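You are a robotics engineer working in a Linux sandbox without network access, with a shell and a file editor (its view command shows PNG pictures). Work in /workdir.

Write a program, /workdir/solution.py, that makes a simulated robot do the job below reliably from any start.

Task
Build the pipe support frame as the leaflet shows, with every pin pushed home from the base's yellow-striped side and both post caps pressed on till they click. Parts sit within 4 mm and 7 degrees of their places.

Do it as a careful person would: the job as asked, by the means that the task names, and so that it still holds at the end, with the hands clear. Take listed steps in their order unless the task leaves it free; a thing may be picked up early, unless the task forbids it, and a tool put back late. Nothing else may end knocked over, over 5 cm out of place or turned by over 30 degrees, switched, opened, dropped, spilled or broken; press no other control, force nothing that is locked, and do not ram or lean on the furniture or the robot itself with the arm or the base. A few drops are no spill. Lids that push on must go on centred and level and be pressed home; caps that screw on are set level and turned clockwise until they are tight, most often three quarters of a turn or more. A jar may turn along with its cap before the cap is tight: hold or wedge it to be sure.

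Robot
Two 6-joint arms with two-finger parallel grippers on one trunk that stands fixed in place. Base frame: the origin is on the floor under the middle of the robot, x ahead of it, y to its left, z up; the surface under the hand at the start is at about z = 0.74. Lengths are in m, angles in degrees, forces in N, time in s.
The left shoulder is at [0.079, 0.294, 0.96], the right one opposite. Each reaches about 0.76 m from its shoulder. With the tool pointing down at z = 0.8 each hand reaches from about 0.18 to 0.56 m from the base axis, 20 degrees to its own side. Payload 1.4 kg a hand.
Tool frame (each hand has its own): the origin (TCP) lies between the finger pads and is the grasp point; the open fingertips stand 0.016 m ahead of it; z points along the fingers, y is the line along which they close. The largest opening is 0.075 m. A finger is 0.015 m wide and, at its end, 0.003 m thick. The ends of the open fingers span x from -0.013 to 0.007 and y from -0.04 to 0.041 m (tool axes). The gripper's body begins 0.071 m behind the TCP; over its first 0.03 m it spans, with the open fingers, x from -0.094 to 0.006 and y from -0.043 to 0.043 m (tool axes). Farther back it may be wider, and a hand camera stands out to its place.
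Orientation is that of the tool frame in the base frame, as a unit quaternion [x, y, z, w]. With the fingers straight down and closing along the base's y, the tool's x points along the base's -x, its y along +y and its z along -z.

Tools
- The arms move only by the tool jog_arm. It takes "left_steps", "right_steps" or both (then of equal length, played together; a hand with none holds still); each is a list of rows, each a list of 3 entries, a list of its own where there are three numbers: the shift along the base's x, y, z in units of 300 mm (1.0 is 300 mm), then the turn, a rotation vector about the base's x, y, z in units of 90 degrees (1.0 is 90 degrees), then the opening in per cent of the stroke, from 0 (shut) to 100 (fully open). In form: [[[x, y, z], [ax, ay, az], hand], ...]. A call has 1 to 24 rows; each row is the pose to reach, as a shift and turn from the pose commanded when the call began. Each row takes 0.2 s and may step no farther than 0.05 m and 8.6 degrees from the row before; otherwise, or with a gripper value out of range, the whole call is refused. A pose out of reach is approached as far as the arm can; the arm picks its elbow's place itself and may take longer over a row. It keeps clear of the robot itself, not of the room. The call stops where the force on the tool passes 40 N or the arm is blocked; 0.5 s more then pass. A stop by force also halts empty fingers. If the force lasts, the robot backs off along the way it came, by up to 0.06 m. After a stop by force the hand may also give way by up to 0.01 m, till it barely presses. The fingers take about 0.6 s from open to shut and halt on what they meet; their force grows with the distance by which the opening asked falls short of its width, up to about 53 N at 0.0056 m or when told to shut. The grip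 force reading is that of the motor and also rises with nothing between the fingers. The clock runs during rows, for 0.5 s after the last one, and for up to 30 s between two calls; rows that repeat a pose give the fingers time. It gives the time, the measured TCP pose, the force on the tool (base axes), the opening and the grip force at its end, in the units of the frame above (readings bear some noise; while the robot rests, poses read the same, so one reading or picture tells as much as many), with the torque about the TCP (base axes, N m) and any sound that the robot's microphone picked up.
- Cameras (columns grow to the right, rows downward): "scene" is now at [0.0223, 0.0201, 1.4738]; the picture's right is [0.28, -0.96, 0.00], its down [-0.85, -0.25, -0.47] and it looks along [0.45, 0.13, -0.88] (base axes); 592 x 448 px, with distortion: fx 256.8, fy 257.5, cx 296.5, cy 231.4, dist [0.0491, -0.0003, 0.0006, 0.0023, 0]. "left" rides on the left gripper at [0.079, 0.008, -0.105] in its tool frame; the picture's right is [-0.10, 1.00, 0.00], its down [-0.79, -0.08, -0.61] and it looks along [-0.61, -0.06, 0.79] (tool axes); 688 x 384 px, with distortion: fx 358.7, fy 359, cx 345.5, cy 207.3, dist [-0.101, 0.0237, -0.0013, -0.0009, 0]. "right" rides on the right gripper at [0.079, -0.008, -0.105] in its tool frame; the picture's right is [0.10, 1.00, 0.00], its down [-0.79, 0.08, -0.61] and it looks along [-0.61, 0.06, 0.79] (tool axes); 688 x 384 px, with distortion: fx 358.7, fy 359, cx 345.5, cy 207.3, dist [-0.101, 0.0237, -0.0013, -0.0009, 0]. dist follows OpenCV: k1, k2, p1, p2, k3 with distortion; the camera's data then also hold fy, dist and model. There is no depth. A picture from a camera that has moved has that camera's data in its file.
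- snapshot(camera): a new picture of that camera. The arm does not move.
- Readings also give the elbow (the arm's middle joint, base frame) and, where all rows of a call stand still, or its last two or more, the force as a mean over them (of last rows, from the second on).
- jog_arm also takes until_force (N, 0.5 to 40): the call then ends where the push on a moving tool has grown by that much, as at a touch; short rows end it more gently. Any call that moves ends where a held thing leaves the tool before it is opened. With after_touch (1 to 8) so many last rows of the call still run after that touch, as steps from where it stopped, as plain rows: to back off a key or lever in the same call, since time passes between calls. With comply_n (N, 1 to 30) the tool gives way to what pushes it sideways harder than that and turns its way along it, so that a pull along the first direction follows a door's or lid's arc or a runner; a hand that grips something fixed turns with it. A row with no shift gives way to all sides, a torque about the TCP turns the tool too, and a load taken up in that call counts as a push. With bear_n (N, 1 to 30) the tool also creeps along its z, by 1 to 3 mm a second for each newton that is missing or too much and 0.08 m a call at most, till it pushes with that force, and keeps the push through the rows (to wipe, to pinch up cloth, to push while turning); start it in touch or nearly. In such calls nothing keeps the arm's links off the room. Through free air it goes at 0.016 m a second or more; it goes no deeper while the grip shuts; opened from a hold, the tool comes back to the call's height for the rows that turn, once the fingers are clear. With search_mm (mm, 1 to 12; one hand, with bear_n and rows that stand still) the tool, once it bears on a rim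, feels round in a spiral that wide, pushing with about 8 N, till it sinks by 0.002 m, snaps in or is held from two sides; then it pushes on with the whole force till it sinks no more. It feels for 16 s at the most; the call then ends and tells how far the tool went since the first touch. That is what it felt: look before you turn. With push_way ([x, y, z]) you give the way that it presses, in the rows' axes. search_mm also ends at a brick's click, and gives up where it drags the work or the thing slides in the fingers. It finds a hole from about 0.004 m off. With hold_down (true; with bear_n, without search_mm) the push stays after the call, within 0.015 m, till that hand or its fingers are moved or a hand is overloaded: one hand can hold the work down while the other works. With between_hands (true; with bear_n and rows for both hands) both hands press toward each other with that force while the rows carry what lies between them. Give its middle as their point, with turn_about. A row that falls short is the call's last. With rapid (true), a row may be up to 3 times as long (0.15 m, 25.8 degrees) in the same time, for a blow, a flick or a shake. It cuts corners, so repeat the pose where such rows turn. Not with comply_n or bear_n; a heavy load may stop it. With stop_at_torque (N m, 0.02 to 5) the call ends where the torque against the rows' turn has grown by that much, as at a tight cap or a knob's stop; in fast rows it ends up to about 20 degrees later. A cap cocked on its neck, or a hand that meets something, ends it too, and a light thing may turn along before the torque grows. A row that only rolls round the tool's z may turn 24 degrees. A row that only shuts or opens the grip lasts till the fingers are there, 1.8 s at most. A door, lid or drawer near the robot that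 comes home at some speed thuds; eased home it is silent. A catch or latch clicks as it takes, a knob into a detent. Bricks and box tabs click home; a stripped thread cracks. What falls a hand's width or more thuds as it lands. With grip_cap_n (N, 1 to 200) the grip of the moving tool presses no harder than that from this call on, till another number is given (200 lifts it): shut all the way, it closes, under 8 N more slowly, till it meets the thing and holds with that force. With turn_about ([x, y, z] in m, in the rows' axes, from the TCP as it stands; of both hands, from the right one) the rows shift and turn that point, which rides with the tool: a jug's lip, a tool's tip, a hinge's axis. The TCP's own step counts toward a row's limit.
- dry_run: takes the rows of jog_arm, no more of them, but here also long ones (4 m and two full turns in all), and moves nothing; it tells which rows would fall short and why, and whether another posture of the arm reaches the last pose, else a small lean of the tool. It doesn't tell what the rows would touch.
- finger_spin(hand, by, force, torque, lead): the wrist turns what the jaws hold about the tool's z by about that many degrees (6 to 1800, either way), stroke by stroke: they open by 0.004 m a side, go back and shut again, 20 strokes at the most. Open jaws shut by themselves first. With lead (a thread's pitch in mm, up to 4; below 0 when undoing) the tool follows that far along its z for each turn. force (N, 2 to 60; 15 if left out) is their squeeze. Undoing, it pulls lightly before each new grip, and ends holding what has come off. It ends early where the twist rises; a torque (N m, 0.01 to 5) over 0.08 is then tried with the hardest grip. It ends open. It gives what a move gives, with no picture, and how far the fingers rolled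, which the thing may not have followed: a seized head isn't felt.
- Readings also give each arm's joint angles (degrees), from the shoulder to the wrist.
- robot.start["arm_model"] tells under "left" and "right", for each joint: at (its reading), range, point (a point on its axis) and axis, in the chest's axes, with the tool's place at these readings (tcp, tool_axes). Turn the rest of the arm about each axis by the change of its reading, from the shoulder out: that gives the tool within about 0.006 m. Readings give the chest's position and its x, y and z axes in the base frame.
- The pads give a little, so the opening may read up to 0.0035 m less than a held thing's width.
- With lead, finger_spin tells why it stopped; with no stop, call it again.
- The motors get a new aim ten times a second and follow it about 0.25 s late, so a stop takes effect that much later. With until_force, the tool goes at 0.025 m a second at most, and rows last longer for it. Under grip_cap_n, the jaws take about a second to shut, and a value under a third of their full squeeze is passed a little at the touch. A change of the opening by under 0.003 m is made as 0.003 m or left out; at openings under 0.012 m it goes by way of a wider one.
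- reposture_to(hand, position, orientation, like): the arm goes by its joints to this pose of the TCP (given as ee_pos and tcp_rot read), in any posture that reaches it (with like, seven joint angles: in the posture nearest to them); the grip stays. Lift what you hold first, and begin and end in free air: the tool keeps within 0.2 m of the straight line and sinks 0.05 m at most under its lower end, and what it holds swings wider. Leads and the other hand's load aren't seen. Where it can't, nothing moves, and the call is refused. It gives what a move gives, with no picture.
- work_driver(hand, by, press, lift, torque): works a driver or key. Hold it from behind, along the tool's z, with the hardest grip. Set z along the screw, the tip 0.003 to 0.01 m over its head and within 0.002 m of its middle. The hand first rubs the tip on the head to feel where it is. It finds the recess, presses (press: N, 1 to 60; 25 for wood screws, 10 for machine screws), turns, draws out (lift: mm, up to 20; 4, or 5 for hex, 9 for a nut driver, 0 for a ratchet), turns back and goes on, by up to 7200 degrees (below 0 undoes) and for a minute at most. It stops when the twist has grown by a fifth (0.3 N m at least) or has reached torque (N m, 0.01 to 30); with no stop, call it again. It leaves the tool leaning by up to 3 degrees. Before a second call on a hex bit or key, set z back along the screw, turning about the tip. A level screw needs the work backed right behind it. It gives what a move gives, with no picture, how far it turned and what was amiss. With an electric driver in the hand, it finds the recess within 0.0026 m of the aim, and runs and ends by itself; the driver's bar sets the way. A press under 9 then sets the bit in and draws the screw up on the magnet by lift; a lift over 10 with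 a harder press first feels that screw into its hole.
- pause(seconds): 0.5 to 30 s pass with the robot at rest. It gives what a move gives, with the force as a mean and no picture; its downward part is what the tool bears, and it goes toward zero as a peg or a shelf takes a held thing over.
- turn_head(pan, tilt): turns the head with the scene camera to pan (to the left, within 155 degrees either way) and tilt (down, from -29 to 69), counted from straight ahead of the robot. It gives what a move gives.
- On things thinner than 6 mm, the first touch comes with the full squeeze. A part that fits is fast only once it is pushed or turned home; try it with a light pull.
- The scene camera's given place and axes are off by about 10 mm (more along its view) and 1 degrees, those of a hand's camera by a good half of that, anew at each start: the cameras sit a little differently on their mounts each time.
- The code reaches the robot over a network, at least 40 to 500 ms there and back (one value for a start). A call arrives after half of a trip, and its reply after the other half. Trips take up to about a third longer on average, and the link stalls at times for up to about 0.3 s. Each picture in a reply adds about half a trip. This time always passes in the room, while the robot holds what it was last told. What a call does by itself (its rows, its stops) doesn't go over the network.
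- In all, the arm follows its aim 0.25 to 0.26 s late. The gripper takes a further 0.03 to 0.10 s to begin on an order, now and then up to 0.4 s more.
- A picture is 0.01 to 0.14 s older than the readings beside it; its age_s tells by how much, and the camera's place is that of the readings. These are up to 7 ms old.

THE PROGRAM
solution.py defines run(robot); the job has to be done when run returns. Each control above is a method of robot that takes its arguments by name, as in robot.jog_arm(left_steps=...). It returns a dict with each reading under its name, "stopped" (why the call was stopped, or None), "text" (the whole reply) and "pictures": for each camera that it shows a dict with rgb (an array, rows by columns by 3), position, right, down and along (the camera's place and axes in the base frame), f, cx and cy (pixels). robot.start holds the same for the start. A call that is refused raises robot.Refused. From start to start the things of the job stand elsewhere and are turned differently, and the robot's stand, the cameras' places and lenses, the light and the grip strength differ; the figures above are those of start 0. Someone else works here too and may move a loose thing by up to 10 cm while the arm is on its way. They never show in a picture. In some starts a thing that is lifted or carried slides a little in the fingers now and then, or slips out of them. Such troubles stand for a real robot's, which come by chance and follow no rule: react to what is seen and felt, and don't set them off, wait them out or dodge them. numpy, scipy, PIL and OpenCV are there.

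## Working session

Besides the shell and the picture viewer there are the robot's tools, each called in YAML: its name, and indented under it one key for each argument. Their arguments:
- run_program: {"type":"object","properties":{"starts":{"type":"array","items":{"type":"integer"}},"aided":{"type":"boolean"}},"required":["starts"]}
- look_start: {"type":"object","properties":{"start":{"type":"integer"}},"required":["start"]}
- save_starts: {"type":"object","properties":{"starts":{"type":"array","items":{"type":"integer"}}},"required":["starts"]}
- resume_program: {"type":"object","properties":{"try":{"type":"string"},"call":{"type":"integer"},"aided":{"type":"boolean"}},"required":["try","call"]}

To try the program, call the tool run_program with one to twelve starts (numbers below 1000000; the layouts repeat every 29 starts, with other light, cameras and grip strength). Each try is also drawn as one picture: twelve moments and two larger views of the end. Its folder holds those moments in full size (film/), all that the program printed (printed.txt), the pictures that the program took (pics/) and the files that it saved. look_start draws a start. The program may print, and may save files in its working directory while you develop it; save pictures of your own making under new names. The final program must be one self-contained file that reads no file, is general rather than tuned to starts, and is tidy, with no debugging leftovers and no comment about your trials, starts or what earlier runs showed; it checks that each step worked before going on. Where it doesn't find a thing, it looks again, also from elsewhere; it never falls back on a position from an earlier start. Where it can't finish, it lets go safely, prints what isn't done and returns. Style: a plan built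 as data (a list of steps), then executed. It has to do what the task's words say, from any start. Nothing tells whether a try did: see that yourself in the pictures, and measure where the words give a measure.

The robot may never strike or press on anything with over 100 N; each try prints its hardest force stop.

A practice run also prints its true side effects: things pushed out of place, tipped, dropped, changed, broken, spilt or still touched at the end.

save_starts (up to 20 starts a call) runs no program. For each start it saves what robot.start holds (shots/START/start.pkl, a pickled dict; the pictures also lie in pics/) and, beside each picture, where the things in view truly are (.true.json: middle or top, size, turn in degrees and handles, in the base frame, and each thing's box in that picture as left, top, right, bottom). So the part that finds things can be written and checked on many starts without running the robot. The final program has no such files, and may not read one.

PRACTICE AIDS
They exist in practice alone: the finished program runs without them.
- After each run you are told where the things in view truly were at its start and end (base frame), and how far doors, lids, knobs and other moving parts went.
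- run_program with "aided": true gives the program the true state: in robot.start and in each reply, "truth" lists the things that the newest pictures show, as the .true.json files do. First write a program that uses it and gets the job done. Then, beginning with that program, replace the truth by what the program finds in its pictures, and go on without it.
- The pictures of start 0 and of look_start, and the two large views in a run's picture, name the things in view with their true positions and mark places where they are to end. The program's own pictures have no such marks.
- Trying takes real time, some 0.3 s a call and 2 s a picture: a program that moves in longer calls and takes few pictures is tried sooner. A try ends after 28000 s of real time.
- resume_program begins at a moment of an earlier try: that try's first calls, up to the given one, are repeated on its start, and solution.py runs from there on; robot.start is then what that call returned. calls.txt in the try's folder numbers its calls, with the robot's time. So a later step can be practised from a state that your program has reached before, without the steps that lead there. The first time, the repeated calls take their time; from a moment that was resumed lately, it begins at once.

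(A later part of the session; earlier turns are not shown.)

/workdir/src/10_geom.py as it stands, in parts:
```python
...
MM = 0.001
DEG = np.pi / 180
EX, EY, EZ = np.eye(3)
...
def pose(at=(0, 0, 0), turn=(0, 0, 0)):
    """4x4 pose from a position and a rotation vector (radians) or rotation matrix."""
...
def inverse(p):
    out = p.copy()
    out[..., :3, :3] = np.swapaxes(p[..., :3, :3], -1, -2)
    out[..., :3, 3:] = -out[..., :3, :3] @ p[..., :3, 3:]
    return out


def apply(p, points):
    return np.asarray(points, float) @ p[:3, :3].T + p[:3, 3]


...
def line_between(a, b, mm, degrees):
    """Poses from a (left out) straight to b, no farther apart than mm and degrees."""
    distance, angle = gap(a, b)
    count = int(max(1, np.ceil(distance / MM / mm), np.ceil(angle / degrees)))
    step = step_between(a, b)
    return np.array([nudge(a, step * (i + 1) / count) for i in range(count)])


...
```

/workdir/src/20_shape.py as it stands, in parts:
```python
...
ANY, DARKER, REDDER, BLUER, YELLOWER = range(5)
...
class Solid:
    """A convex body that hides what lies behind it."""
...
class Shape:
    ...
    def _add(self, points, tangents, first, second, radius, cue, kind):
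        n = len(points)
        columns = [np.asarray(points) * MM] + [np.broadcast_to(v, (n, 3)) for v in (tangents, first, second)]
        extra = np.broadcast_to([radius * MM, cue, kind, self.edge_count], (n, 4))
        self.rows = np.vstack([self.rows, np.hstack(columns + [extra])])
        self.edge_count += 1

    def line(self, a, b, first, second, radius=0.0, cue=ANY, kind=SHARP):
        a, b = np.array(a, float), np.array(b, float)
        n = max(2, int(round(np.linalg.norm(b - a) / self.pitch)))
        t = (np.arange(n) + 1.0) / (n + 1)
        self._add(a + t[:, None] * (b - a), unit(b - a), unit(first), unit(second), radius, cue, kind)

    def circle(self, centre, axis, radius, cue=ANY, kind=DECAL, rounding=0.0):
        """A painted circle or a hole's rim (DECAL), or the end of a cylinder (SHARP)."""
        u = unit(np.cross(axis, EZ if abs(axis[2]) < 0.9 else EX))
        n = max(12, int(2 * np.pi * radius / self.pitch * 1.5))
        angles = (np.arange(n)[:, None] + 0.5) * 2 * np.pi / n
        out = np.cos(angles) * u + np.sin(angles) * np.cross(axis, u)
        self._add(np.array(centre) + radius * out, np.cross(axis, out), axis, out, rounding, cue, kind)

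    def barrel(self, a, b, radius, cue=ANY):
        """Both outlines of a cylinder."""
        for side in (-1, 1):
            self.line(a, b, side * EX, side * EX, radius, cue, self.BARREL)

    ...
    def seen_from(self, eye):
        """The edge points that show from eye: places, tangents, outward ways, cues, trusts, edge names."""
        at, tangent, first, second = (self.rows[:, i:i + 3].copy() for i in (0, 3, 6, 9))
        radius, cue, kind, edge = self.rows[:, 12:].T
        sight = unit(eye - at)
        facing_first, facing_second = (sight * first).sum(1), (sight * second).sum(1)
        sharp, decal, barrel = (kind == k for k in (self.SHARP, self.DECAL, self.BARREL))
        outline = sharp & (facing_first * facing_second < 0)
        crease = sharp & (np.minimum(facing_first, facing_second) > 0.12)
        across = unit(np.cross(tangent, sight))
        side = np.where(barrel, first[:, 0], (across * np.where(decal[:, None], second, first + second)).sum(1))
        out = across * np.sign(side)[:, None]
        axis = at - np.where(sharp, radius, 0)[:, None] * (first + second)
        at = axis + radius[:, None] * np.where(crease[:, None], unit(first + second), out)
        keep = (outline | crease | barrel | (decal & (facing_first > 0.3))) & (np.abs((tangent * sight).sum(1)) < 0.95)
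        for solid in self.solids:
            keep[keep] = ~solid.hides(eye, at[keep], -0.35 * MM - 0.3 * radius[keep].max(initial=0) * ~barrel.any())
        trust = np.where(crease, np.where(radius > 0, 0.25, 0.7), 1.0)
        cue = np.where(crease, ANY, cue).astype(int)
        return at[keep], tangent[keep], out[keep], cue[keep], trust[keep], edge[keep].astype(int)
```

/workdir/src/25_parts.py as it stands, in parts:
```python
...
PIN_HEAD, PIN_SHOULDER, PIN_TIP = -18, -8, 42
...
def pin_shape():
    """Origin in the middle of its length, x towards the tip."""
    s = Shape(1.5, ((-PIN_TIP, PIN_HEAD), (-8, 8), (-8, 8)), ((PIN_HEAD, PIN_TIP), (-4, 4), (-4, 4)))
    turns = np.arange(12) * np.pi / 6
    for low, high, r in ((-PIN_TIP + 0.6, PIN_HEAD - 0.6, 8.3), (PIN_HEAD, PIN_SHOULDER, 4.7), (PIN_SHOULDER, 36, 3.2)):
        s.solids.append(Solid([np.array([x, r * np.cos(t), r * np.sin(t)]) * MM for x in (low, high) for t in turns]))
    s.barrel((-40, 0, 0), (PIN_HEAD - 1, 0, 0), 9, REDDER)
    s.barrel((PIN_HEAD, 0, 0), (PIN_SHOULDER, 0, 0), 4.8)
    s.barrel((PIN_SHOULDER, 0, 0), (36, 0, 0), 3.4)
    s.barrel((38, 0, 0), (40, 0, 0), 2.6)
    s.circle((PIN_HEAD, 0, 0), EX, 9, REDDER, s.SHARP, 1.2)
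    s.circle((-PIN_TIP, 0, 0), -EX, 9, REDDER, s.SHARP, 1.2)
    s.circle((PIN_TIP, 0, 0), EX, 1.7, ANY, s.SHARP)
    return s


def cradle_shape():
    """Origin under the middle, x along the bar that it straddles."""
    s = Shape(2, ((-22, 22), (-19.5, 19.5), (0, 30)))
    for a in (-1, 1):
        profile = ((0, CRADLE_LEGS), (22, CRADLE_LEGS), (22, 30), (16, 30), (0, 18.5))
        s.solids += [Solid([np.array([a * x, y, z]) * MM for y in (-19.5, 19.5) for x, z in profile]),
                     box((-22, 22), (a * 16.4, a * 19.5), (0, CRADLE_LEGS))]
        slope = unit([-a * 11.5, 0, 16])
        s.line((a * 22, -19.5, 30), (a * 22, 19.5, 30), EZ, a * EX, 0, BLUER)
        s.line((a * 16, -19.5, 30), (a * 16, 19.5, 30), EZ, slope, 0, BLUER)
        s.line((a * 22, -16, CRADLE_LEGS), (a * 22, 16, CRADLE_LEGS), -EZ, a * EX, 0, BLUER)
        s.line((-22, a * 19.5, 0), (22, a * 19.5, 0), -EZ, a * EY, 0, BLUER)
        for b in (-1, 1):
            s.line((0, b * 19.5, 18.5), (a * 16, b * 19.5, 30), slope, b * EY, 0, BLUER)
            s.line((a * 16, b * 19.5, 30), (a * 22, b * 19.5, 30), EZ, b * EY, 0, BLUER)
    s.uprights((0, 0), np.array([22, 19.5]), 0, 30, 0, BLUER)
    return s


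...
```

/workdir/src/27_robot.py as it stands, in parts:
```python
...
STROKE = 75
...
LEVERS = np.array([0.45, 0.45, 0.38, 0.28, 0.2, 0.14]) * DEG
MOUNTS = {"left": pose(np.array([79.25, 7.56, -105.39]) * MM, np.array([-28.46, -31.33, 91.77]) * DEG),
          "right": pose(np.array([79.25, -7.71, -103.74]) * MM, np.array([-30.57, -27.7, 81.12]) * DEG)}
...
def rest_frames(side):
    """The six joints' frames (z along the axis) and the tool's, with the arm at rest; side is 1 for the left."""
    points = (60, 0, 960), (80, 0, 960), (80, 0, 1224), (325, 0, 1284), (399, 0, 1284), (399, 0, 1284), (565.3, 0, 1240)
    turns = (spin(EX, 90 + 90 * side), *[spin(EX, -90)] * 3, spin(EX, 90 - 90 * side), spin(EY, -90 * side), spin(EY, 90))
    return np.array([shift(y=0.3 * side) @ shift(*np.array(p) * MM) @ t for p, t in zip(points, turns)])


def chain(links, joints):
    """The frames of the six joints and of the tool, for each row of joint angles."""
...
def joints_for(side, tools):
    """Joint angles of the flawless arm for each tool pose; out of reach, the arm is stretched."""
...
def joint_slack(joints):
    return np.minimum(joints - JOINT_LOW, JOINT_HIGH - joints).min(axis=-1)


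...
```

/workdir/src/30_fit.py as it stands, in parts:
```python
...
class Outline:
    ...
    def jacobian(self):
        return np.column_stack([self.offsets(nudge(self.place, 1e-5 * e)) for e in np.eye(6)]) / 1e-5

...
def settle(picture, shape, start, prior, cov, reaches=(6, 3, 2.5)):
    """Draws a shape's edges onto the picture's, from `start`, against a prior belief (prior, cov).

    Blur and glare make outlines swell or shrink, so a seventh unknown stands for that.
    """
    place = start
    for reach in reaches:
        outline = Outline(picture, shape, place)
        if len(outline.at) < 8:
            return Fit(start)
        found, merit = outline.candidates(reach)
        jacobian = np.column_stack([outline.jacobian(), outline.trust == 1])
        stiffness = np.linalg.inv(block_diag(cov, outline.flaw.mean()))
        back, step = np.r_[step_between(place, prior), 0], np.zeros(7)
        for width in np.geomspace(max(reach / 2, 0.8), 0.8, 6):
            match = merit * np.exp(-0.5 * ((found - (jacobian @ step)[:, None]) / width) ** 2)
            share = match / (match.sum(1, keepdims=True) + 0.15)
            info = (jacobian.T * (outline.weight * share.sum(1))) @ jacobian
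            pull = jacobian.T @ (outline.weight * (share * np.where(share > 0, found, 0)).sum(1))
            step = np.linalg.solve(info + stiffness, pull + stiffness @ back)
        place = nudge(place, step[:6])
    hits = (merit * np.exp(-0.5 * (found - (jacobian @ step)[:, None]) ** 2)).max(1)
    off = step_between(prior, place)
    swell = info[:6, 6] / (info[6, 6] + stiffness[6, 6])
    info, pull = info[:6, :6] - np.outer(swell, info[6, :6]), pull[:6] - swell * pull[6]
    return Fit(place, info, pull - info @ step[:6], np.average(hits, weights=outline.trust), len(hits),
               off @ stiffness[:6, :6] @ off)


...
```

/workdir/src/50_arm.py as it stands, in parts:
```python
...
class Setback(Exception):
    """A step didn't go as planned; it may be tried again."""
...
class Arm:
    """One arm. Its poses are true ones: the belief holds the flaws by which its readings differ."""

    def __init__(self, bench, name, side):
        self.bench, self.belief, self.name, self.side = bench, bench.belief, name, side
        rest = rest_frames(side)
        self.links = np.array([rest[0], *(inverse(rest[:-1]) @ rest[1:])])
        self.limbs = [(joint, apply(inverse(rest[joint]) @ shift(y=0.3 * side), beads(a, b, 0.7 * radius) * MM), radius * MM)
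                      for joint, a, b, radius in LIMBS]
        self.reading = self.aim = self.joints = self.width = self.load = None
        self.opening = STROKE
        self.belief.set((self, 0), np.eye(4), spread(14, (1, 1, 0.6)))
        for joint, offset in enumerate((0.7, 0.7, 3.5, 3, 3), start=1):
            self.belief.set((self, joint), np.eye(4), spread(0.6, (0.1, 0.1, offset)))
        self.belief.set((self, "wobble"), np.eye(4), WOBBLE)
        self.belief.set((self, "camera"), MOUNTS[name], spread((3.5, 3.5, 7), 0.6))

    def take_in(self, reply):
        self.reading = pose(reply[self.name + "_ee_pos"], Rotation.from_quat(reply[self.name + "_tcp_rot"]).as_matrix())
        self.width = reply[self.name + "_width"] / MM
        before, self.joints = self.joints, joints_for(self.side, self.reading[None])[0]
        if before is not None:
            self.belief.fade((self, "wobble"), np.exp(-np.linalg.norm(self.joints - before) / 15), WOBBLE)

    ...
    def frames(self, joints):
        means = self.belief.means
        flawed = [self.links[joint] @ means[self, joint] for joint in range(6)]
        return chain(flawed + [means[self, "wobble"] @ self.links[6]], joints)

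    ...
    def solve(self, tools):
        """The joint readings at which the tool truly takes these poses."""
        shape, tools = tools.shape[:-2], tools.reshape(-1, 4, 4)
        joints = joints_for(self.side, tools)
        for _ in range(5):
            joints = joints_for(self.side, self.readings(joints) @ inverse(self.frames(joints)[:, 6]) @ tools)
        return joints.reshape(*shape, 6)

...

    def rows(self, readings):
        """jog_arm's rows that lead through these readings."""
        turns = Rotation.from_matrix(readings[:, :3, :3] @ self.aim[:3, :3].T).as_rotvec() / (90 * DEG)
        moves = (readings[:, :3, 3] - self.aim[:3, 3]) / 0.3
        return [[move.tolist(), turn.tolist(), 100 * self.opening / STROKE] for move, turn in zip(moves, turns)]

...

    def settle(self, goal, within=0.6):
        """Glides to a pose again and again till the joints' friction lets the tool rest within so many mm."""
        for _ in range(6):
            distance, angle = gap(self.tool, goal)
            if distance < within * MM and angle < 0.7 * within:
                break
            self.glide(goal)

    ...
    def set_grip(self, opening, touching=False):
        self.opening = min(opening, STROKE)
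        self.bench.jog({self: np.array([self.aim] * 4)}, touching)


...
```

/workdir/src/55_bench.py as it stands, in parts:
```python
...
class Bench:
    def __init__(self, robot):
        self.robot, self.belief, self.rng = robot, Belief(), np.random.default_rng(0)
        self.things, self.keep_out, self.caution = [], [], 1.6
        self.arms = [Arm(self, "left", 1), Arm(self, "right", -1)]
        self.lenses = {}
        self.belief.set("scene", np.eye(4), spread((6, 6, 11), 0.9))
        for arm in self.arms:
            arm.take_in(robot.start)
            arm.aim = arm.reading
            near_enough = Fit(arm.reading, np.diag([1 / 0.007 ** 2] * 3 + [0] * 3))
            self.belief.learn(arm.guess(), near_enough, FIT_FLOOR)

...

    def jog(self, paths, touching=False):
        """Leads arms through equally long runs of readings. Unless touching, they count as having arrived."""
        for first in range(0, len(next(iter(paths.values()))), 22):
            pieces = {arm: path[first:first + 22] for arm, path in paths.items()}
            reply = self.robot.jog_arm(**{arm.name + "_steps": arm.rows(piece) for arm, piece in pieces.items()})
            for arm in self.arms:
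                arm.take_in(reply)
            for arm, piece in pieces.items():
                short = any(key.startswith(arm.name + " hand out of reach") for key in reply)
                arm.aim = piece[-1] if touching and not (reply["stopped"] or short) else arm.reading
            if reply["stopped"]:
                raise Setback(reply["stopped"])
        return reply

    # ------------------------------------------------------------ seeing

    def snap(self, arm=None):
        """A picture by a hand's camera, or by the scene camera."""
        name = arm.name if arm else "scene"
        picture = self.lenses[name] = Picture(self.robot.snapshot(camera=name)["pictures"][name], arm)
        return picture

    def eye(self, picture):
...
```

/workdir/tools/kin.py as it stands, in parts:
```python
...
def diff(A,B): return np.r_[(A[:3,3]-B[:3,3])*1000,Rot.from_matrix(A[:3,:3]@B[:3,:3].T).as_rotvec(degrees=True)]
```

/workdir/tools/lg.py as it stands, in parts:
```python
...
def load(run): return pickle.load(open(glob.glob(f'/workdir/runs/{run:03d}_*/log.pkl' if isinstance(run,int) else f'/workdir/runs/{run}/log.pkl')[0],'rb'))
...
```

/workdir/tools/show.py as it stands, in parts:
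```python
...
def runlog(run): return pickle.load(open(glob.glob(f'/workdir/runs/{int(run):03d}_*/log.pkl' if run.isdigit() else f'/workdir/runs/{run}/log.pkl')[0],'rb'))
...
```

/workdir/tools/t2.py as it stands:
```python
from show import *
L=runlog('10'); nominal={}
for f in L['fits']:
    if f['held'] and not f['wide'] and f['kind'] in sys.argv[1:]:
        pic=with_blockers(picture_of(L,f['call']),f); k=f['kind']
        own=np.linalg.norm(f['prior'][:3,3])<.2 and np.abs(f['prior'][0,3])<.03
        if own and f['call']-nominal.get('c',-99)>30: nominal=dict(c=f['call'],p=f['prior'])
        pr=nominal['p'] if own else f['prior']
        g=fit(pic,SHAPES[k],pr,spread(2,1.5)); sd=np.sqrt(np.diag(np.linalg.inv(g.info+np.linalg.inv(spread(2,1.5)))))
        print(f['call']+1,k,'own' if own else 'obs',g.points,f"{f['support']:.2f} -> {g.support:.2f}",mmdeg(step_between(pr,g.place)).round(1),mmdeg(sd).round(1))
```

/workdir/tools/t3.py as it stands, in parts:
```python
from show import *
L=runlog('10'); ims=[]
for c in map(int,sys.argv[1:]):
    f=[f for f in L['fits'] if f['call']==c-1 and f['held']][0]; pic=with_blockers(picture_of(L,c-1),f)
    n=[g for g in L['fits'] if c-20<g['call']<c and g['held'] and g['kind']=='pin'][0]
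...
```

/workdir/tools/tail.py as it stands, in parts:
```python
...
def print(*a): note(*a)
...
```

View /workdir/view/a.png

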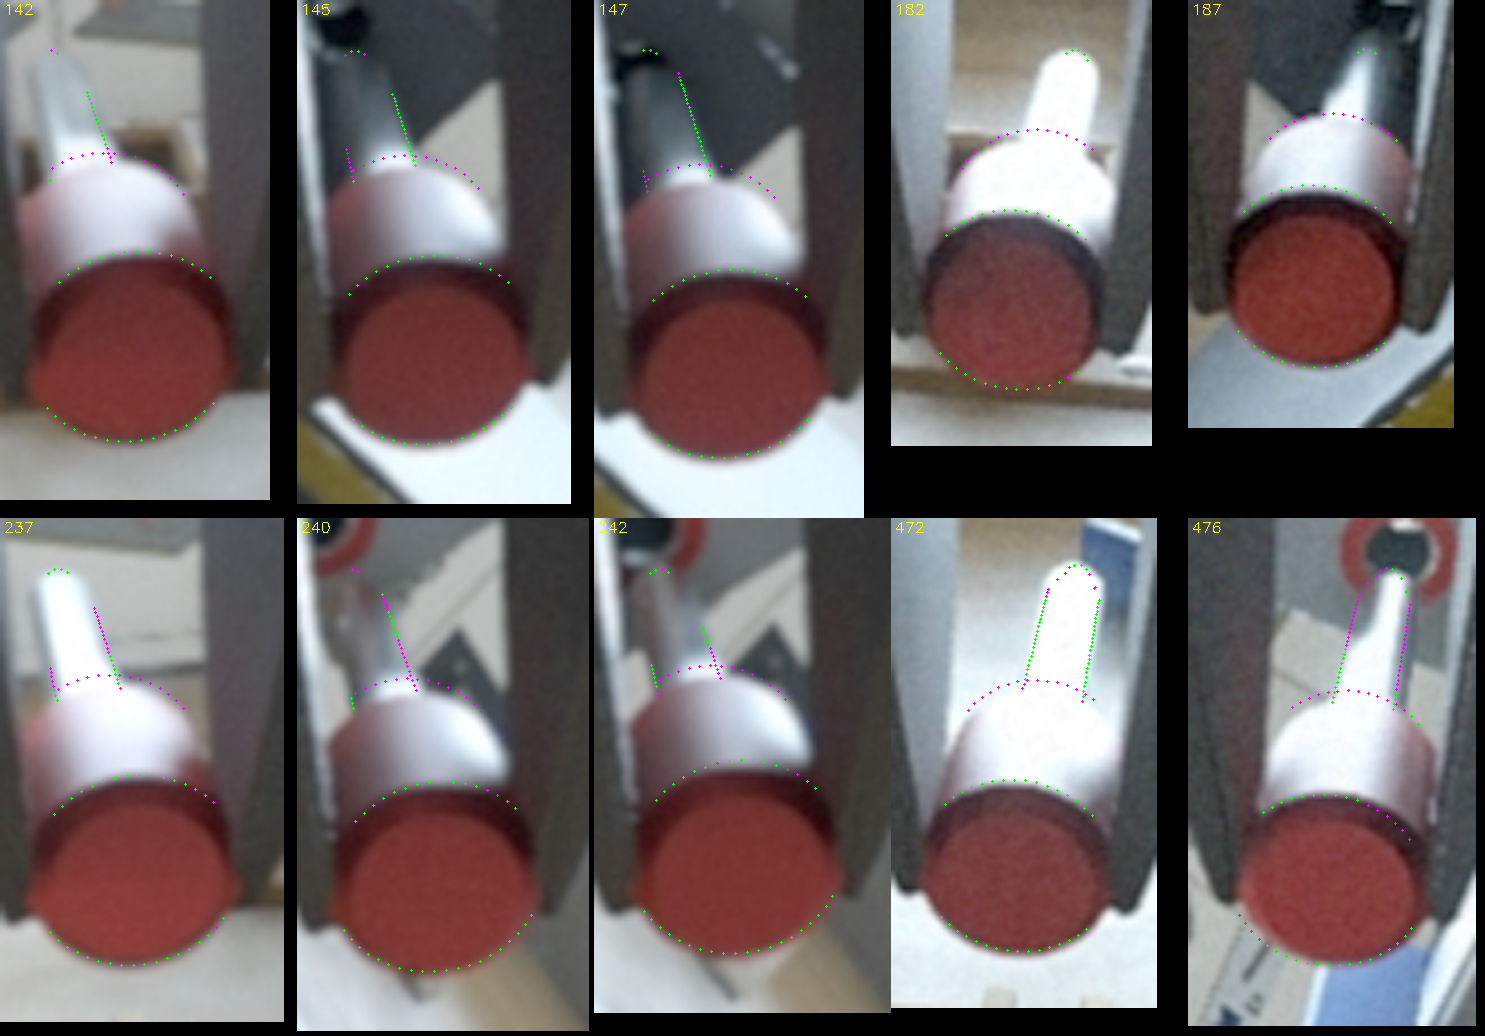

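```bash
cd /workdir && export OMP_NUM_THREADS=1 OPENBLAS_NUM_THREADS=1 && python - <<'E'
p='src/20_shape.py'; s=open(p).read()
s=s.replace('(np.abs((tangent * sight).sum(1)) < 0.95)','(np.abs((tangent * sight).sum(1)) < 0.985)')
s=s.replace('''    def circle(self, centre, axis, radius, cue=ANY, kind=DECAL, rounding=0.0):
        """A painted circle or a hole's rim (DECAL), or the end of a cylinder (SHARP)."""''','''    def circle(self, centre, axis, radius, cue=ANY, kind=DECAL, slopes=(0, 90)):
        """A painted circle or a hole's rim (DECAL), or the edge between two cones (SHARP) of these slopes."""''')
s=s.replace('''        self._add(np.array(centre) + radius * out, np.cross(axis, out), axis, out, rounding, cue, kind)''','''        faces = [np.cos(slope * DEG) * axis + np.sin(slope * DEG) * out for slope in slopes]
        self._add(np.array(centre) + radius * out, np.cross(axis, out), *faces, 0, cue, kind)''')
open(p,'w').write(s)
p='src/25_parts.py'; s=open(p).read()
i=s.index('    for low, high, r in ((-PIN_TIP'); j=s.index('def cradle_shape')
s=s[:i]+'''    for low, high, r in ((-40, -20, 8.8), (-20, PIN_SHOULDER, 4.8), (PIN_SHOULDER, 36, 3.3)):
        s.solids.append(Solid([np.array([x, r * np.cos(t), r * np.sin(t)]) * MM for x in (low, high) for t in turns]))
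    s.barrel((-40, 0, 0), (-20, 0, 0), 9, REDDER)
    s.barrel((PIN_HEAD, 0, 0), (PIN_SHOULDER, 0, 0), 4.8)
    s.barrel((PIN_SHOULDER, 0, 0), (36, 0, 0), 3.5)
    s.barrel((38, 0, 0), (40, 0, 0), 2.7)
    s.circle((-PIN_TIP, 0, 0), -EX, 7.4, REDDER, s.SHARP, (0, 50))
    s.circle((-40, 0, 0), -EX, 9, REDDER, s.SHARP, (50, 90))
    s.circle((-20, 0, 0), EX, 9, ANY, s.SHARP, (50, 90))
    s.circle((PIN_HEAD, 0, 0), EX, 7.4, REDDER, s.SHARP, (0, 50))
    s.circle((PIN_TIP, 0, 0), EX, 1.8, ANY, s.SHARP, (0, 74))
    return s


'''+s[j:]
open(p,'w').write(s)
p='src/30_fit.py'; s=open(p).read()
s=s.replace('''        for width in np.geomspace(max(reach / 2, 0.8), 0.8, 6):
            match = merit * np.exp(-0.5 * ((found - (jacobian @ step)[:, None]) / width) ** 2)''','''        leeway = np.minimum((jacobian[:, :6] @ cov * jacobian[:, :6]).sum(1, keepdims=True), reach ** 2 / 4 - 1)
        for part in (1, 0.5, 0.25, 0.1, 0, 0):
            match = merit * np.exp(-0.5 * (found - (jacobian @ step)[:, None]) ** 2 / (0.8 ** 2 + part * leeway))''')
open(p,'w').write(s)
E
python tools/t2.py pin | cut -c1-75; python tools/t3.py 142 145 147 182 187 237 240 242 472 476
cat > tools/stiff.py <<'E'
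from show import *
L=runlog('10')
for name,side in(('left',1),('right',-1)):
    rest=rest_frames(side); links=np.array([rest[0],*(inverse(rest[:-1])@rest[1:])])
    rd=lambda r:pose(r[name+'_ee_pos'],Rotation.from_quat(r[name+'_tcp_rot']).as_matrix())
    aim=None; D=[];T=[];C=[]
    for i,(n,k,r) in enumerate(L['calls']):
        if aim is None: aim=rd(r); continue
        if n=='jog_arm' and name+'_steps' in k:
            m,t,_=k[name+'_steps'][-1]; aim=pose(aim[:3,3]+np.array(m)*.3,pose(turn=np.array(t)*90*DEG)[:3,:3]@aim[:3,:3])
            if any('reach' in x for x in r): aim=rd(r); print('reach',i)
            q=joints_for(side,rd(r)[None])[0]; qc=joints_for(side,aim[None])[0]; F=chain(links,q)[0]
            J=np.array([np.r_[np.cross(f[:3,2],F[6,:3,3]-f[:3,3]),f[:3,2]] for f in F[:6]])
            D.append(qc-q); T.append(J@np.r_[r[name+'_wrist_force'],r[name+'_ft_torque']]); C.append(i)
    D=np.array(D);T=np.array(T)
    import PIL.Image
    im=np.full((250,1500,3),255,np.uint8)
    for j in range(6):
        for d,t,c in zip(D[:,j],T[:,j],C): cv2.circle(im,(int(125+250*j+d*40),int(125+t*[12,12,12,30,30,100][j])),1,(int(c/690*255),0,255-int(c/690*255)),-1)
        cv2.line(im,(250*j,0),(250*j,250),(0,0,0))
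        dd,dt=np.diff(D[:,j]),np.diff(T[:,j]); print(name,j,'K Nm/deg',(dd@dt/(dd@dd)).round(3),'corr',np.corrcoef(dd,dt)[0,1].round(2),'sd tau',T[:,j].std().round(2))
    cv2.imwrite(f'/workdir/view/{name}.png',im)
cv2.imwrite('/workdir/view/b.png',np.vstack([cv2.imread(f'/workdir/view/{n}.png') for n in('left','right')]))
E
python tools/stiff.py
```

```text
142 pin own 104 0.60 -> 0.63 [-0.1  1.1  0.5  0.  -1.6  1.8] [1.3 0.2 0.8 1
145 pin own 114 0.61 -> 0.71 [ 0.3  0.2 -0.1  0.  -1.   0.5] [1.2 0.2 0.6 1
147 pin own 112 0.65 -> 0.76 [-0.1  0.4  0.8 -0.  -2.3  0.7] [1.2 0.2 0.6 1
182 pin own 125 0.58 -> 0.73 [ 1.8 -0.1 -0.4  0.  -1.1 -0.4] [1.3 0.2 0.7 1
185 pin own 126 0.60 -> 0.70 [ 1.3 -0.2  0.3 -0.  -1.7 -0.6] [1.3 0.2 0.7 1
187 pin own 114 0.59 -> 0.66 [ 1.  -0.8  0.2 -0.  -1.5 -1.5] [1.3 0.2 0.7 1
200 pin own 131 0.62 -> 0.68 [ 0.2  0.8  2.5  0.  -4.7  1.2] [1.3 0.1 0.6 1
207 pin own 118 0.61 -> 0.68 [ 0.8 -0.8  1.4 -0.  -3.2 -1.6] [1.3 0.2 0.6 1
237 pin own 115 0.66 -> 0.72 [-0.4  0.4  0.4 -0.  -1.7  0.9] [1.2 0.2 0.7 1
240 pin own 115 0.49 -> 0.63 [ 0.3  0.5 -0.4  0.  -1.   1.2] [1.2 0.2 0.7 1
242 pin own 115 0.52 -> 0.59 [ 0.4  0.5 -0.4 -0.  -1.   1.3] [1.2 0.2 0.7 1
255 pin own 138 0.53 -> 0.66 [-0.8 -0.8  1.3 -0.  -3.  -1. ] [1.2 0.2 0.7 1
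260 pin own 142 0.54 -> 0.64 [-1.1 -0.6  1.9 -0.  -3.7 -0.7] [1.2 0.1 0.6 1
292 pin own 130 0.64 -> 0.74 [ 0.9 -0.1 -0.4  0.  -2.3 -0.2] [1.3 0.1 0.6 1
296 pin own 138 0.65 -> 0.65 [-0.4  1.3 -0.4  0.  -1.5  1.6] [1.3 0.2 0.7 1
298 pin own 129 0.63 -> 0.69 [ 0.2 -0.4 -0.8  0.  -1.3 -1.1] [1.3 0.2 0.7 1
419 pin own 126 0.66 -> 0.70 [-0.4 -0.1 -0.2  0.  -1.4 -0. ] [1.2 0.1 0.6 1
422 pin own 142 0.52 -> 0.66 [-1.5 -0.5  0.5 -0.  -1.7 -0.6] [1.2 0.2 0.5 1
425 pin own 142 0.55 -> 0.64 [-1.1 -0.5 -0.1 -0.  -1.  -0.5] [1.2 0.1 0.5 1
438 pin own 116 0.52 -> 0.69 [-0.2 -0.3  0.2 -0.  -2.1 -0.2] [1.2 0.2 0.7 1
441 pin own 141 0.55 -> 0.66 [-1.5 -0.5  1.5  0.  -3.3 -0.9] [1.2 0.1 0.6 1
472 pin own 134 0.67 -> 0.67 [ 0.7  0.2 -1.5  0.  -0.9 -0. ] [1.3 0.1 0.6 1
476 pin own 141 0.57 -> 0.66 [-1.   1.  -0.6  0.  -1.   1. ] [1.2 0.1 0.6 1
478 pin own 140 0.47 -> 0.65 [-0.8  1.2 -1.   0.  -0.6  1.1] [1.2 0.1 0.6 1
left 0 K Nm/deg -0.337 corr -0.1 sd tau 0.55
left 1 K Nm/deg -0.383 corr -0.1 sd tau 1.11
left 2 K Nm/deg -0.293 corr -0.07 sd tau 1.52
left 3 K Nm/deg -0.059 corr -0.03 sd tau 0.98
left 4 K Nm/deg -0.231 corr -0.24 sd tau 0.29
left 5 K Nm/deg -0.093 corr -0.13 sd tau 0.14
reach 182
reach 183
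right 0 K Nm/deg -0.111 corr -0.04 sd tau 0.59
right 1 K Nm/deg -0.028 corr -0.01 sd tau 1.04
right 2 K Nm/deg -0.32 corr -0.07 sd tau 1.63
right 3 K Nm/deg -0.019 corr -0.01 sd tau 1.14
right 4 K Nm/deg -0.246 corr -0.44 sd tau 0.32
right 5 K Nm/deg -0.059 corr -0.07 sd tau 0.15
```

View /workdir/view/b.png

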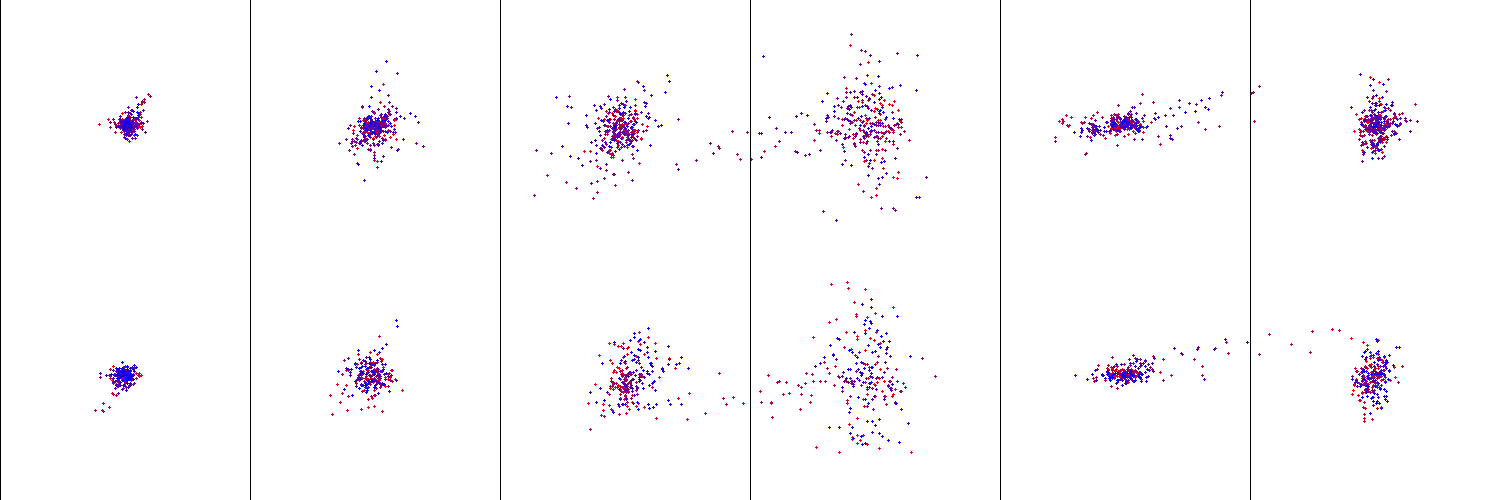

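```bash
cd /workdir && export OMP_NUM_THREADS=1 OPENBLAS_NUM_THREADS=1 && cat >> tools/stiff.py <<'E'
E
sed -i 's/^    import PIL.Image/    for d,t,c in zip(D,T,C):\n        if c+1 in (159,161,162,163,164,165,194,195,196,197,215,216,217,624,626,628,630,631,679,681,683): print(name,c+1,d.round(2),t.round(2),L["calls"][c][2][name+"_wrist_force"],L["calls"][c][2][name+"_ft_torque"])/' tools/stiff.py && python tools/stiff.py | grep -v "K Nm"
```

```text
left 159 [ 0.18 -0.17  0.22 -0.75 -1.46  0.29] [ 0.14 -0.24  0.82  0.41 -0.32  0.17] [-3.0, 0.0, 2.9] [0.11, 0.06, 0.12]
left 161 [ 0.25 -0.1   0.16 -1.   -1.38  0.61] [-0.36  0.11  0.58  0.27  0.03  0.01] [-1.9, 1.5, 0.7] [0.03, 0.02, 0.03]
left 162 [ 0.45  0.27 -0.16 -2.49 -1.09  0.52] [-1.9  -0.56  1.7   0.73 -0.09 -0.08] [-7.8, 7.3, 5.2] [0.06, -0.18, 0.13]
left 163 [ 0.5   0.37 -0.36 -2.77 -0.98  0.46] [-2.09 -0.85  2.08  0.9  -0.26 -0.06] [-9.8, 8.2, 7.0] [0.08, -0.25, 0.19]
left 164 [ 0.59  0.35 -0.33 -3.37 -0.7   0.61] [-2.54 -1.09  2.47  1.14 -0.4  -0.11] [-11.7, 10.5, 8.9] [0.07, -0.2, 0.04]
left 165 [ 0.41 -0.21 -0.07 -0.75 -0.96  0.16] [-1.69  0.57 -0.76 -0.2   0.95 -0.07] [3.4, 4.4, -3.2] [-0.07, 0.29, -0.1]
left 624 [ 0.09 -0.26  0.75 -1.22 -0.23  0.14] [-0.05 -0.16 -0.36 -0.21 -0.04  0.08] [1.1, -0.2, 0.5] [0.03, 0.03, 0.02]
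left 626 [ 0.16 -0.08  0.67 -1.31  0.84  0.06] [-0.84 -2.27 -2.47 -0.78 -0.26  0.21] [4.1, 1.1, 6.3] [0.18, 0.06, 0.0]
left 628 [ 0.3  -0.09  1.01 -1.68  1.77  0.3 ] [-1.06 -3.25 -2.67 -0.33 -0.43  0.12] [2.3, 2.2, 9.1] [0.15, 0.1, -0.02]
left 630 [ 0.33  0.3   1.07 -1.97  2.08  0.21] [-1.72 -5.27 -4.09 -0.28 -0.53  0.14] [2.7, 3.9, 14.9] [0.4, 0.2, -0.06]
left 631 [ 0.02  0.11  0.12 -0.58  0.54  0.18] [ 0.36  0.2   1.62  1.34  0.08 -0.28] [-6.3, 0.7, -0.5] [-0.05, -0.03, 0.01]
reach 182
reach 183
right 194 [-0.54  0.   -0.14 -4.23  4.15 -0.  ] [ 2.38  1.7   3.26  1.28 -1.01 -0.05] [-9.2, -1.2, -1.3] [-0.03, -0.06, -0.17]
right 195 [-0.56 -0.33 -0.28 -3.89  4.68 -0.03] [ 2.97 -1.03  1.19 -0.03 -1.44  0.23] [-9.1, 1.0, 5.8] [-0.21, 0.07, -0.13]
right 196 [-0.54 -0.27 -0.53 -3.8   5.19 -0.16] [ 3.05  0.51  2.99  0.79 -1.51  0.1 ] [-11.3, -1.3, 2.5] [0.02, -0.04, -0.13]
right 197 [-0.75 -0.45 -0.52 -3.72  5.37 -0.32] [ 2.99  0.72  3.49  0.97 -1.49  0.04] [-12.1, -2.4, 2.5] [-0.02, -0.08, -0.16]
right 215 [ 0.22  0.09 -0.08 -1.92 -0.24 -0.2 ] [-0.06  0.26  1.36  0.36 -0.1   0.04] [-3.1, -3.1, 0.9] [0.07, -0.02, -0.13]
right 216 [ 0.04  0.05 -0.39 -1.83  0.21  0.2 ] [ 0.06 -0.42  2.56  0.42 -0.39  0.05] [-7.6, -6.9, 5.0] [-0.04, -0.07, -0.25]
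right 217 [ 0.04  0.15 -0.86 -2.29  2.54  0.5 ] [ 0.09 -1.4   4.51  0.65 -1.09 -0.07] [-13.9, -13.9, 11.3] [-0.17, -0.09, -0.09]
right 679 [-0.1  -0.02  0.38 -0.1  -0.81 -0.18] [ 0.61 -2.02 -2.93 -1.72 -0.03  0.22] [3.9, 5.1, 4.7] [-0.11, 0.04, -0.04]
right 681 [ 0.06  0.19  0.58 -0.06 -0.71  0.18] [ 0.08 -2.24 -1.5  -0.24  0.2  -0.02] [-0.6, -0.2, 5.0] [-0.08, 0.01, -0.03]
right 683 [ 0.03  0.53  0.59  0.16 -1.23  0.28] [ 1.32 -4.53 -3.85 -1.29  0.02  0.17] [-0.3, 3.6, 10.1] [-0.17, 0.0, -0.1]
```

```bash
cd /workdir && export OMP_NUM_THREADS=1 OPENBLAS_NUM_THREADS=1
python - <<'E'
p='src/27_robot.py'; s=open(p).read()
s=s.replace('''MOUNTS = {''','''STIFFNESS = np.array([4.7, 6, 6, 0.3, 0.3, 0.3])
FREE_LAG = np.array([0.5, 0.8, 1, 2.2, 2.2, 1.2])
MOUNTS = {''')
open(p,'w').write(s)

p='src/50_arm.py'; s=open(p).read()
s=s.replace('''    """One arm. Its poses are true ones: the belief holds the flaws by which its readings differ."""''',
'''    """One arm. Its poses are true ones: the belief holds the flaws by which its readings differ.

    The joints trail their command, so they are commanded past the posture that is wanted, by `trim`.
    """''')
s=s.replace('''        self.reading = self.aim = self.joints = self.width = self.load = None
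''','''        self.reading = self.joints = self.command = self.width = self.load = None
        self.trim = np.zeros(6)
''')
i=s.index('    def rows(self'); j=s.index('    def settle(self')
s=s[:i]+'''    def rows(self, postures):
        """jog_arm's rows that lead through these postures."""
        start, readings = self.readings(self.command)[0], self.readings(postures + self.trim)
        turns = Rotation.from_matrix(readings[:, :3, :3] @ start[:3, :3].T).as_rotvec() / (90 * DEG)
        moves = (readings[:, :3, 3] - start[:3, 3]) / 0.3
        return [[move.tolist(), turn.tolist(), 100 * self.opening / STROKE] for move, turn in zip(moves, turns)]

    @property
    def wanted(self):
        return self.command - self.trim

    def swing(self, goal, touching=False, rows=1):
        """Straight in joint angles to a posture."""
        for count in itertools.count(rows):
            postures = np.linspace(self.wanted, goal, count + 1)
            path = self.readings(postures)
            if all(distance < 0.03 and angle < 6.5 for distance, angle in map(gap, path, path[1:])):
                return self.bench.jog({self: postures[1:]}, touching)

    def glide(self, goal, pace=10, touching=False):
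        """In a straight line to a pose, at pace mm a row."""
        postures = self.solve(line_between(self.frames(self.wanted)[0, 6], goal, pace, 4))
        if joint_slack(postures[-1]) < min(0.5, joint_slack(self.joints)):
            raise Setback(f"the {self.name} hand can't reach")
        return self.bench.jog({self: postures}, touching)

    def lean(self, tool, point, force):
        """Bears on what the hand touches at point with a force (N), so that the joints' give leaves the tool's pose."""
        posture = self.solve(tool)
        axes = self.frames(posture)[0, :6]
        torques = np.cross(axes[:, :3, 2], point - axes[:, :3, 3]) @ force
        return self.swing(posture + torques / STIFFNESS, touching=True, rows=3)

'''+s[j:]
s=s.replace('''        self.bench.jog({self: np.array([self.aim] * 4)}, touching)''','''        self.swing(self.wanted, touching, rows=4)''')
open(p,'w').write(s)

p='src/55_bench.py'; s=open(p).read()
s=s.replace('''            arm.aim = arm.reading
''','''            arm.command = arm.joints
''')
i=s.index('    def jog(self'); j=s.index('    # ------------------------------------------------------------ seeing')
s=s[:i]+'''    def jog(self, paths, touching=False):
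        """Leads arms through equally long runs of postures. Unless they are touching, their trims follow their lag."""
        for first in range(0, len(next(iter(paths.values()))), 22):
            pieces = {arm: path[first:first + 22] for arm, path in paths.items()}
            reply = self.robot.jog_arm(**{arm.name + "_steps": arm.rows(piece) for arm, piece in pieces.items()})
            for arm in self.arms:
                arm.take_in(reply)
            for arm, piece in pieces.items():
                arm.command = piece[-1] + arm.trim
                if reply["stopped"] or any(key.startswith(arm.name + " hand out of reach") for key in reply):
                    arm.command, arm.trim = arm.joints, np.zeros(6)
                elif not touching:
                    arm.trim = np.clip(arm.command - arm.joints, -FREE_LAG, FREE_LAG)
            if reply["stopped"]:
                raise Setback(reply["stopped"])
        return reply

'''+s[j:]
open(p,'w').write(s)
E
cat > tools/t4.py <<'E'
from show import *
L=runlog('10')
for c in (181,182,183,184):
    n,k,r=L['calls'][c]; print(c,n,r['right_ee_pos'],r['right_tcp_rot'],r['right_joint angles'],[x for x in r if 'reach' in x])
    if n=='jog_arm': print(np.array([np.r_[np.array(a)*300,np.array(b)*90] for a,b,_ in k['right_steps']]).round(1))
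    T=pose(r['right_ee_pos'],Rotation.from_quat(r['right_tcp_rot']).as_matrix()); print('cam',apply(T,[.079,-.008,-.105])*1000)
E
python tools/t4.py
```

```text
Traceback (most recent call last):
  File "/workdir/tools/t4.py", line 4, in <module>
    n,k,r=L['calls'][c]; print(c,n,r['right_ee_pos'],r['right_tcp_rot'],r['right_joint angles'],[x for x in r if 'reach' in x])
                                   ~^^^^^^^^^^^^^^^^
KeyError: 'right_ee_pos'
```

```bash
cd /workdir && export OMP_NUM_THREADS=1 OPENBLAS_NUM_THREADS=1 && sed -i 's/(181,182,183,184)/(180,182,183,185,192)/' tools/t4.py && python tools/t4.py; python - <<'E'
import sys; sys.path.insert(0,'/workdir/tools')
from show import *
L=runlog('10'); print(L['calls'][181][2].keys(), L['calls'][181][2]['text'])
E
```

```text
180 jog_arm [0.343, -0.1593, 0.839] [0.002, 0.962, 0.026, 0.273] [29.4, 2.9, 0.0, 139.0, 8.6, 102.3, 26.4] []
[[ 0.1 -0.   7.9 -0.  -0.   0. ]
 [ 0.1 -0.  15.9 -0.  -0.   0. ]
 [ 0.2 -0.1 23.8 -0.  -0.   0. ]
 [ 0.2 -0.1 31.8 -0.  -0.   0. ]
 [ 0.3 -0.1 39.8 -0.  -0.   0. ]]
cam [ 220.72 -171.    886.35]
182 jog_arm [0.3089, -0.0563, 0.8127] [-0.123, 0.944, 0.114, 0.285] [45.6, 11.4, 0.0, 139.7, -5.7, 99.6, 27.8] ['right hand out of reach, approached as far as the arm can']
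[[ -3.8  22.9  -6.1   1.1  -0.7   3.5]
 [ -9.6  45.6 -12.1   2.3  -1.3   7. ]
 [-17.4  68.  -18.1   3.5  -1.8  10.5]
 [-27.1  90.  -24.1   4.8  -2.3  14.1]
 [-38.8 111.2 -30.    6.1  -2.7  17.6]]
cam [ 193.97 -107.    852.06]
183 jog_arm [0.3148, -0.0079, 0.7929] [0.034, 0.911, 0.292, 0.288] [44.5, 22.4, 0.0, 146.7, -37.6, 91.0, 48.3] ['right hand out of reach, approached as far as the arm can']
[[  3.1  12.7  -7.2   5.7   0.4  -2.8]
 [  5.4  24.4 -12.5  11.4   1.   -5.5]
 [  7.   34.8 -16.1  17.1   1.8  -7.9]
 [  7.7  44.1 -18.   22.7   2.7 -10.1]
 [  7.6  52.  -18.2  28.3   3.9 -12.1]
 [  6.6  58.7 -16.7  33.8   5.3 -13.8]
 [  4.6  64.1 -13.6  39.2   6.8 -15.3]
 [  1.8  68.1  -9.   44.5   8.6 -16.6]]
cam [192.72 -50.17 818.22]
185 jog_arm [0.3194, 0.0116, 0.8031] [0.134, 0.859, 0.424, 0.253] [41.6, 30.9, 0.0, 150.2, -60.1, 82.5, 63.5] []
[[ 0.7  3.3  2.   3.3  0.8 -0.8]
 [ 1.3  6.6  4.   6.6  1.5 -1.6]
 [ 2.   9.9  5.9  9.9  2.3 -2.4]
 [ 2.6 13.1  7.9 13.2  3.1 -3.3]
 [ 3.1 16.4  9.8 16.5  3.8 -4.1]
 [ 3.7 19.6 11.7 19.7  4.6 -4.9]]
cam [195.64 -27.48 825.14]
192 jog_arm [0.3225, 0.012, 0.8013] [0.132, 0.859, 0.427, 0.25] [40.9, 31.8, 0.0, 149.5, -60.3, 81.4, 63.2] []
[[ 2.4 -0.5  1.5 -0.1 -0.7 -0.5]]
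cam [199.09 -28.11 823.48]
dict_keys(['stopped', 'text', 'taken', 'truth', 'pictures']) taken
```

```bash
cd /workdir && export OMP_NUM_THREADS=1 OPENBLAS_NUM_THREADS=1 && cat tools/lay.py | cut -c1-200; python - <<'E'
import json,glob,collections
for n in range(29):
    T={}
    for f in glob.glob(f'/workdir/shots/{n}/**/*.true.json',recursive=True):
        d=json.load(open(f)); d=d if isinstance(d,list) else d.get('things',d)
        for t in d: T[(t['name'],tuple(t['centre']))]=t
    c=collections.Counter(k[0] for k in T)
    print(n,[c[k] for k in('frame base','frame post','frame crossbar','frame pin','pipe cradle','post cap','leaflet')],end=' | ')
E
```

```text
import json,glob,sys
def truth(s):
    T={}
    for c in ['scene','left','right']:
        for t in json.load(open(f'/workdir/shots/{s}/pics/000_{c}.true.json'))['things']:
            T[(t['name'],tuple(t['centre']))]=t
    return T
if __name__=='__main__':
  for s in range(29):
    T=truth(s)
    out=f'{s:2d} '
    for nm in ['frame base','frame post','frame crossbar','pipe cradle','post cap','leaflet']:
        L=[t for k,t in sorted(T.items()) if k[0]==nm]
        out+=' '+nm.split()[-1][:4]+' '+''.join(f"({t['centre'][0]:.2f},{t['centre'][1]:.2f},{t['yaw']:.0f})" for t in L)
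    P=[t for k,t in sorted(T.items()) if k[0]=='frame pin']
    out+=f" pins x{set(t['centre'][0] for t in P)} y{[t['centre'][1] for t in P]} z{set(t['centre'][2] for t in P)} {set(t['yaw'] for t in P)}"
    print(out)
    oth=set(k[0] for k in T)-set(['frame base','frame post','frame crossbar','pipe cradle','post cap','frame pin','leaflet'])
    if oth: print(oth)
    if s==0: S={}
    for k,t in T.items(): S.setdefault(k[0],set()).add((tuple(t['size']),t['tilt'],tuple(t['foot_top_z'])))
  for k in S: print(k,S[k])
0 [1, 2, 2, 6, 2, 2, 1] | 1 [1, 2, 2, 6, 2, 2, 0] | 2 [1, 2, 2, 6, 2, 2, 0] | 3 [1, 2, 2, 6, 2, 2, 0] | 4 [1, 2, 2, 6, 2, 2, 1] | 5 [1, 2, 2, 6, 2, 2, 1] | 6 [1, 2, 2, 6, 2, 2, 0] | 7 [1, 2, 2, 6, 2, 2, 0] | 8 [1, 2, 2, 6, 2, 2, 1] | 9 [1, 2, 2, 6, 2, 2, 1] | 10 [1, 2, 2, 6, 2, 2, 0] | 11 [1, 2, 2, 6, 2, 2, 1] | 12 [1, 2, 2, 6, 2, 2, 1] | 13 [1, 2, 2, 6, 2, 2, 0] | 14 [1, 2, 2, 6, 2, 2, 0] | 15 [1, 2, 2, 6, 2, 2, 0] | 16 [1, 2, 2, 6, 2, 2, 1] | 17 [1, 2, 2, 6, 2, 2, 1] | 18 [1, 2, 2, 6, 2, 2, 0] | 19 [1, 2, 2, 6, 2, 2, 1] | 20 [1, 2, 2, 6, 2, 2, 1] | 21 [1, 2, 2, 6, 2, 2, 1] | 22 [1, 2, 2, 6, 2, 2, 1] | 23 [1, 2, 2, 6, 2, 2, 1] | 24 [1, 2, 2, 6, 2, 2, 1] | 25 [1, 2, 2, 6, 2, 2, 1] | 26 [1, 2, 2, 6, 2, 2, 0] | 27 [1, 2, 2, 6, 2, 2, 0] | 28 [1, 2, 2, 6, 2, 2, 1] | 
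```

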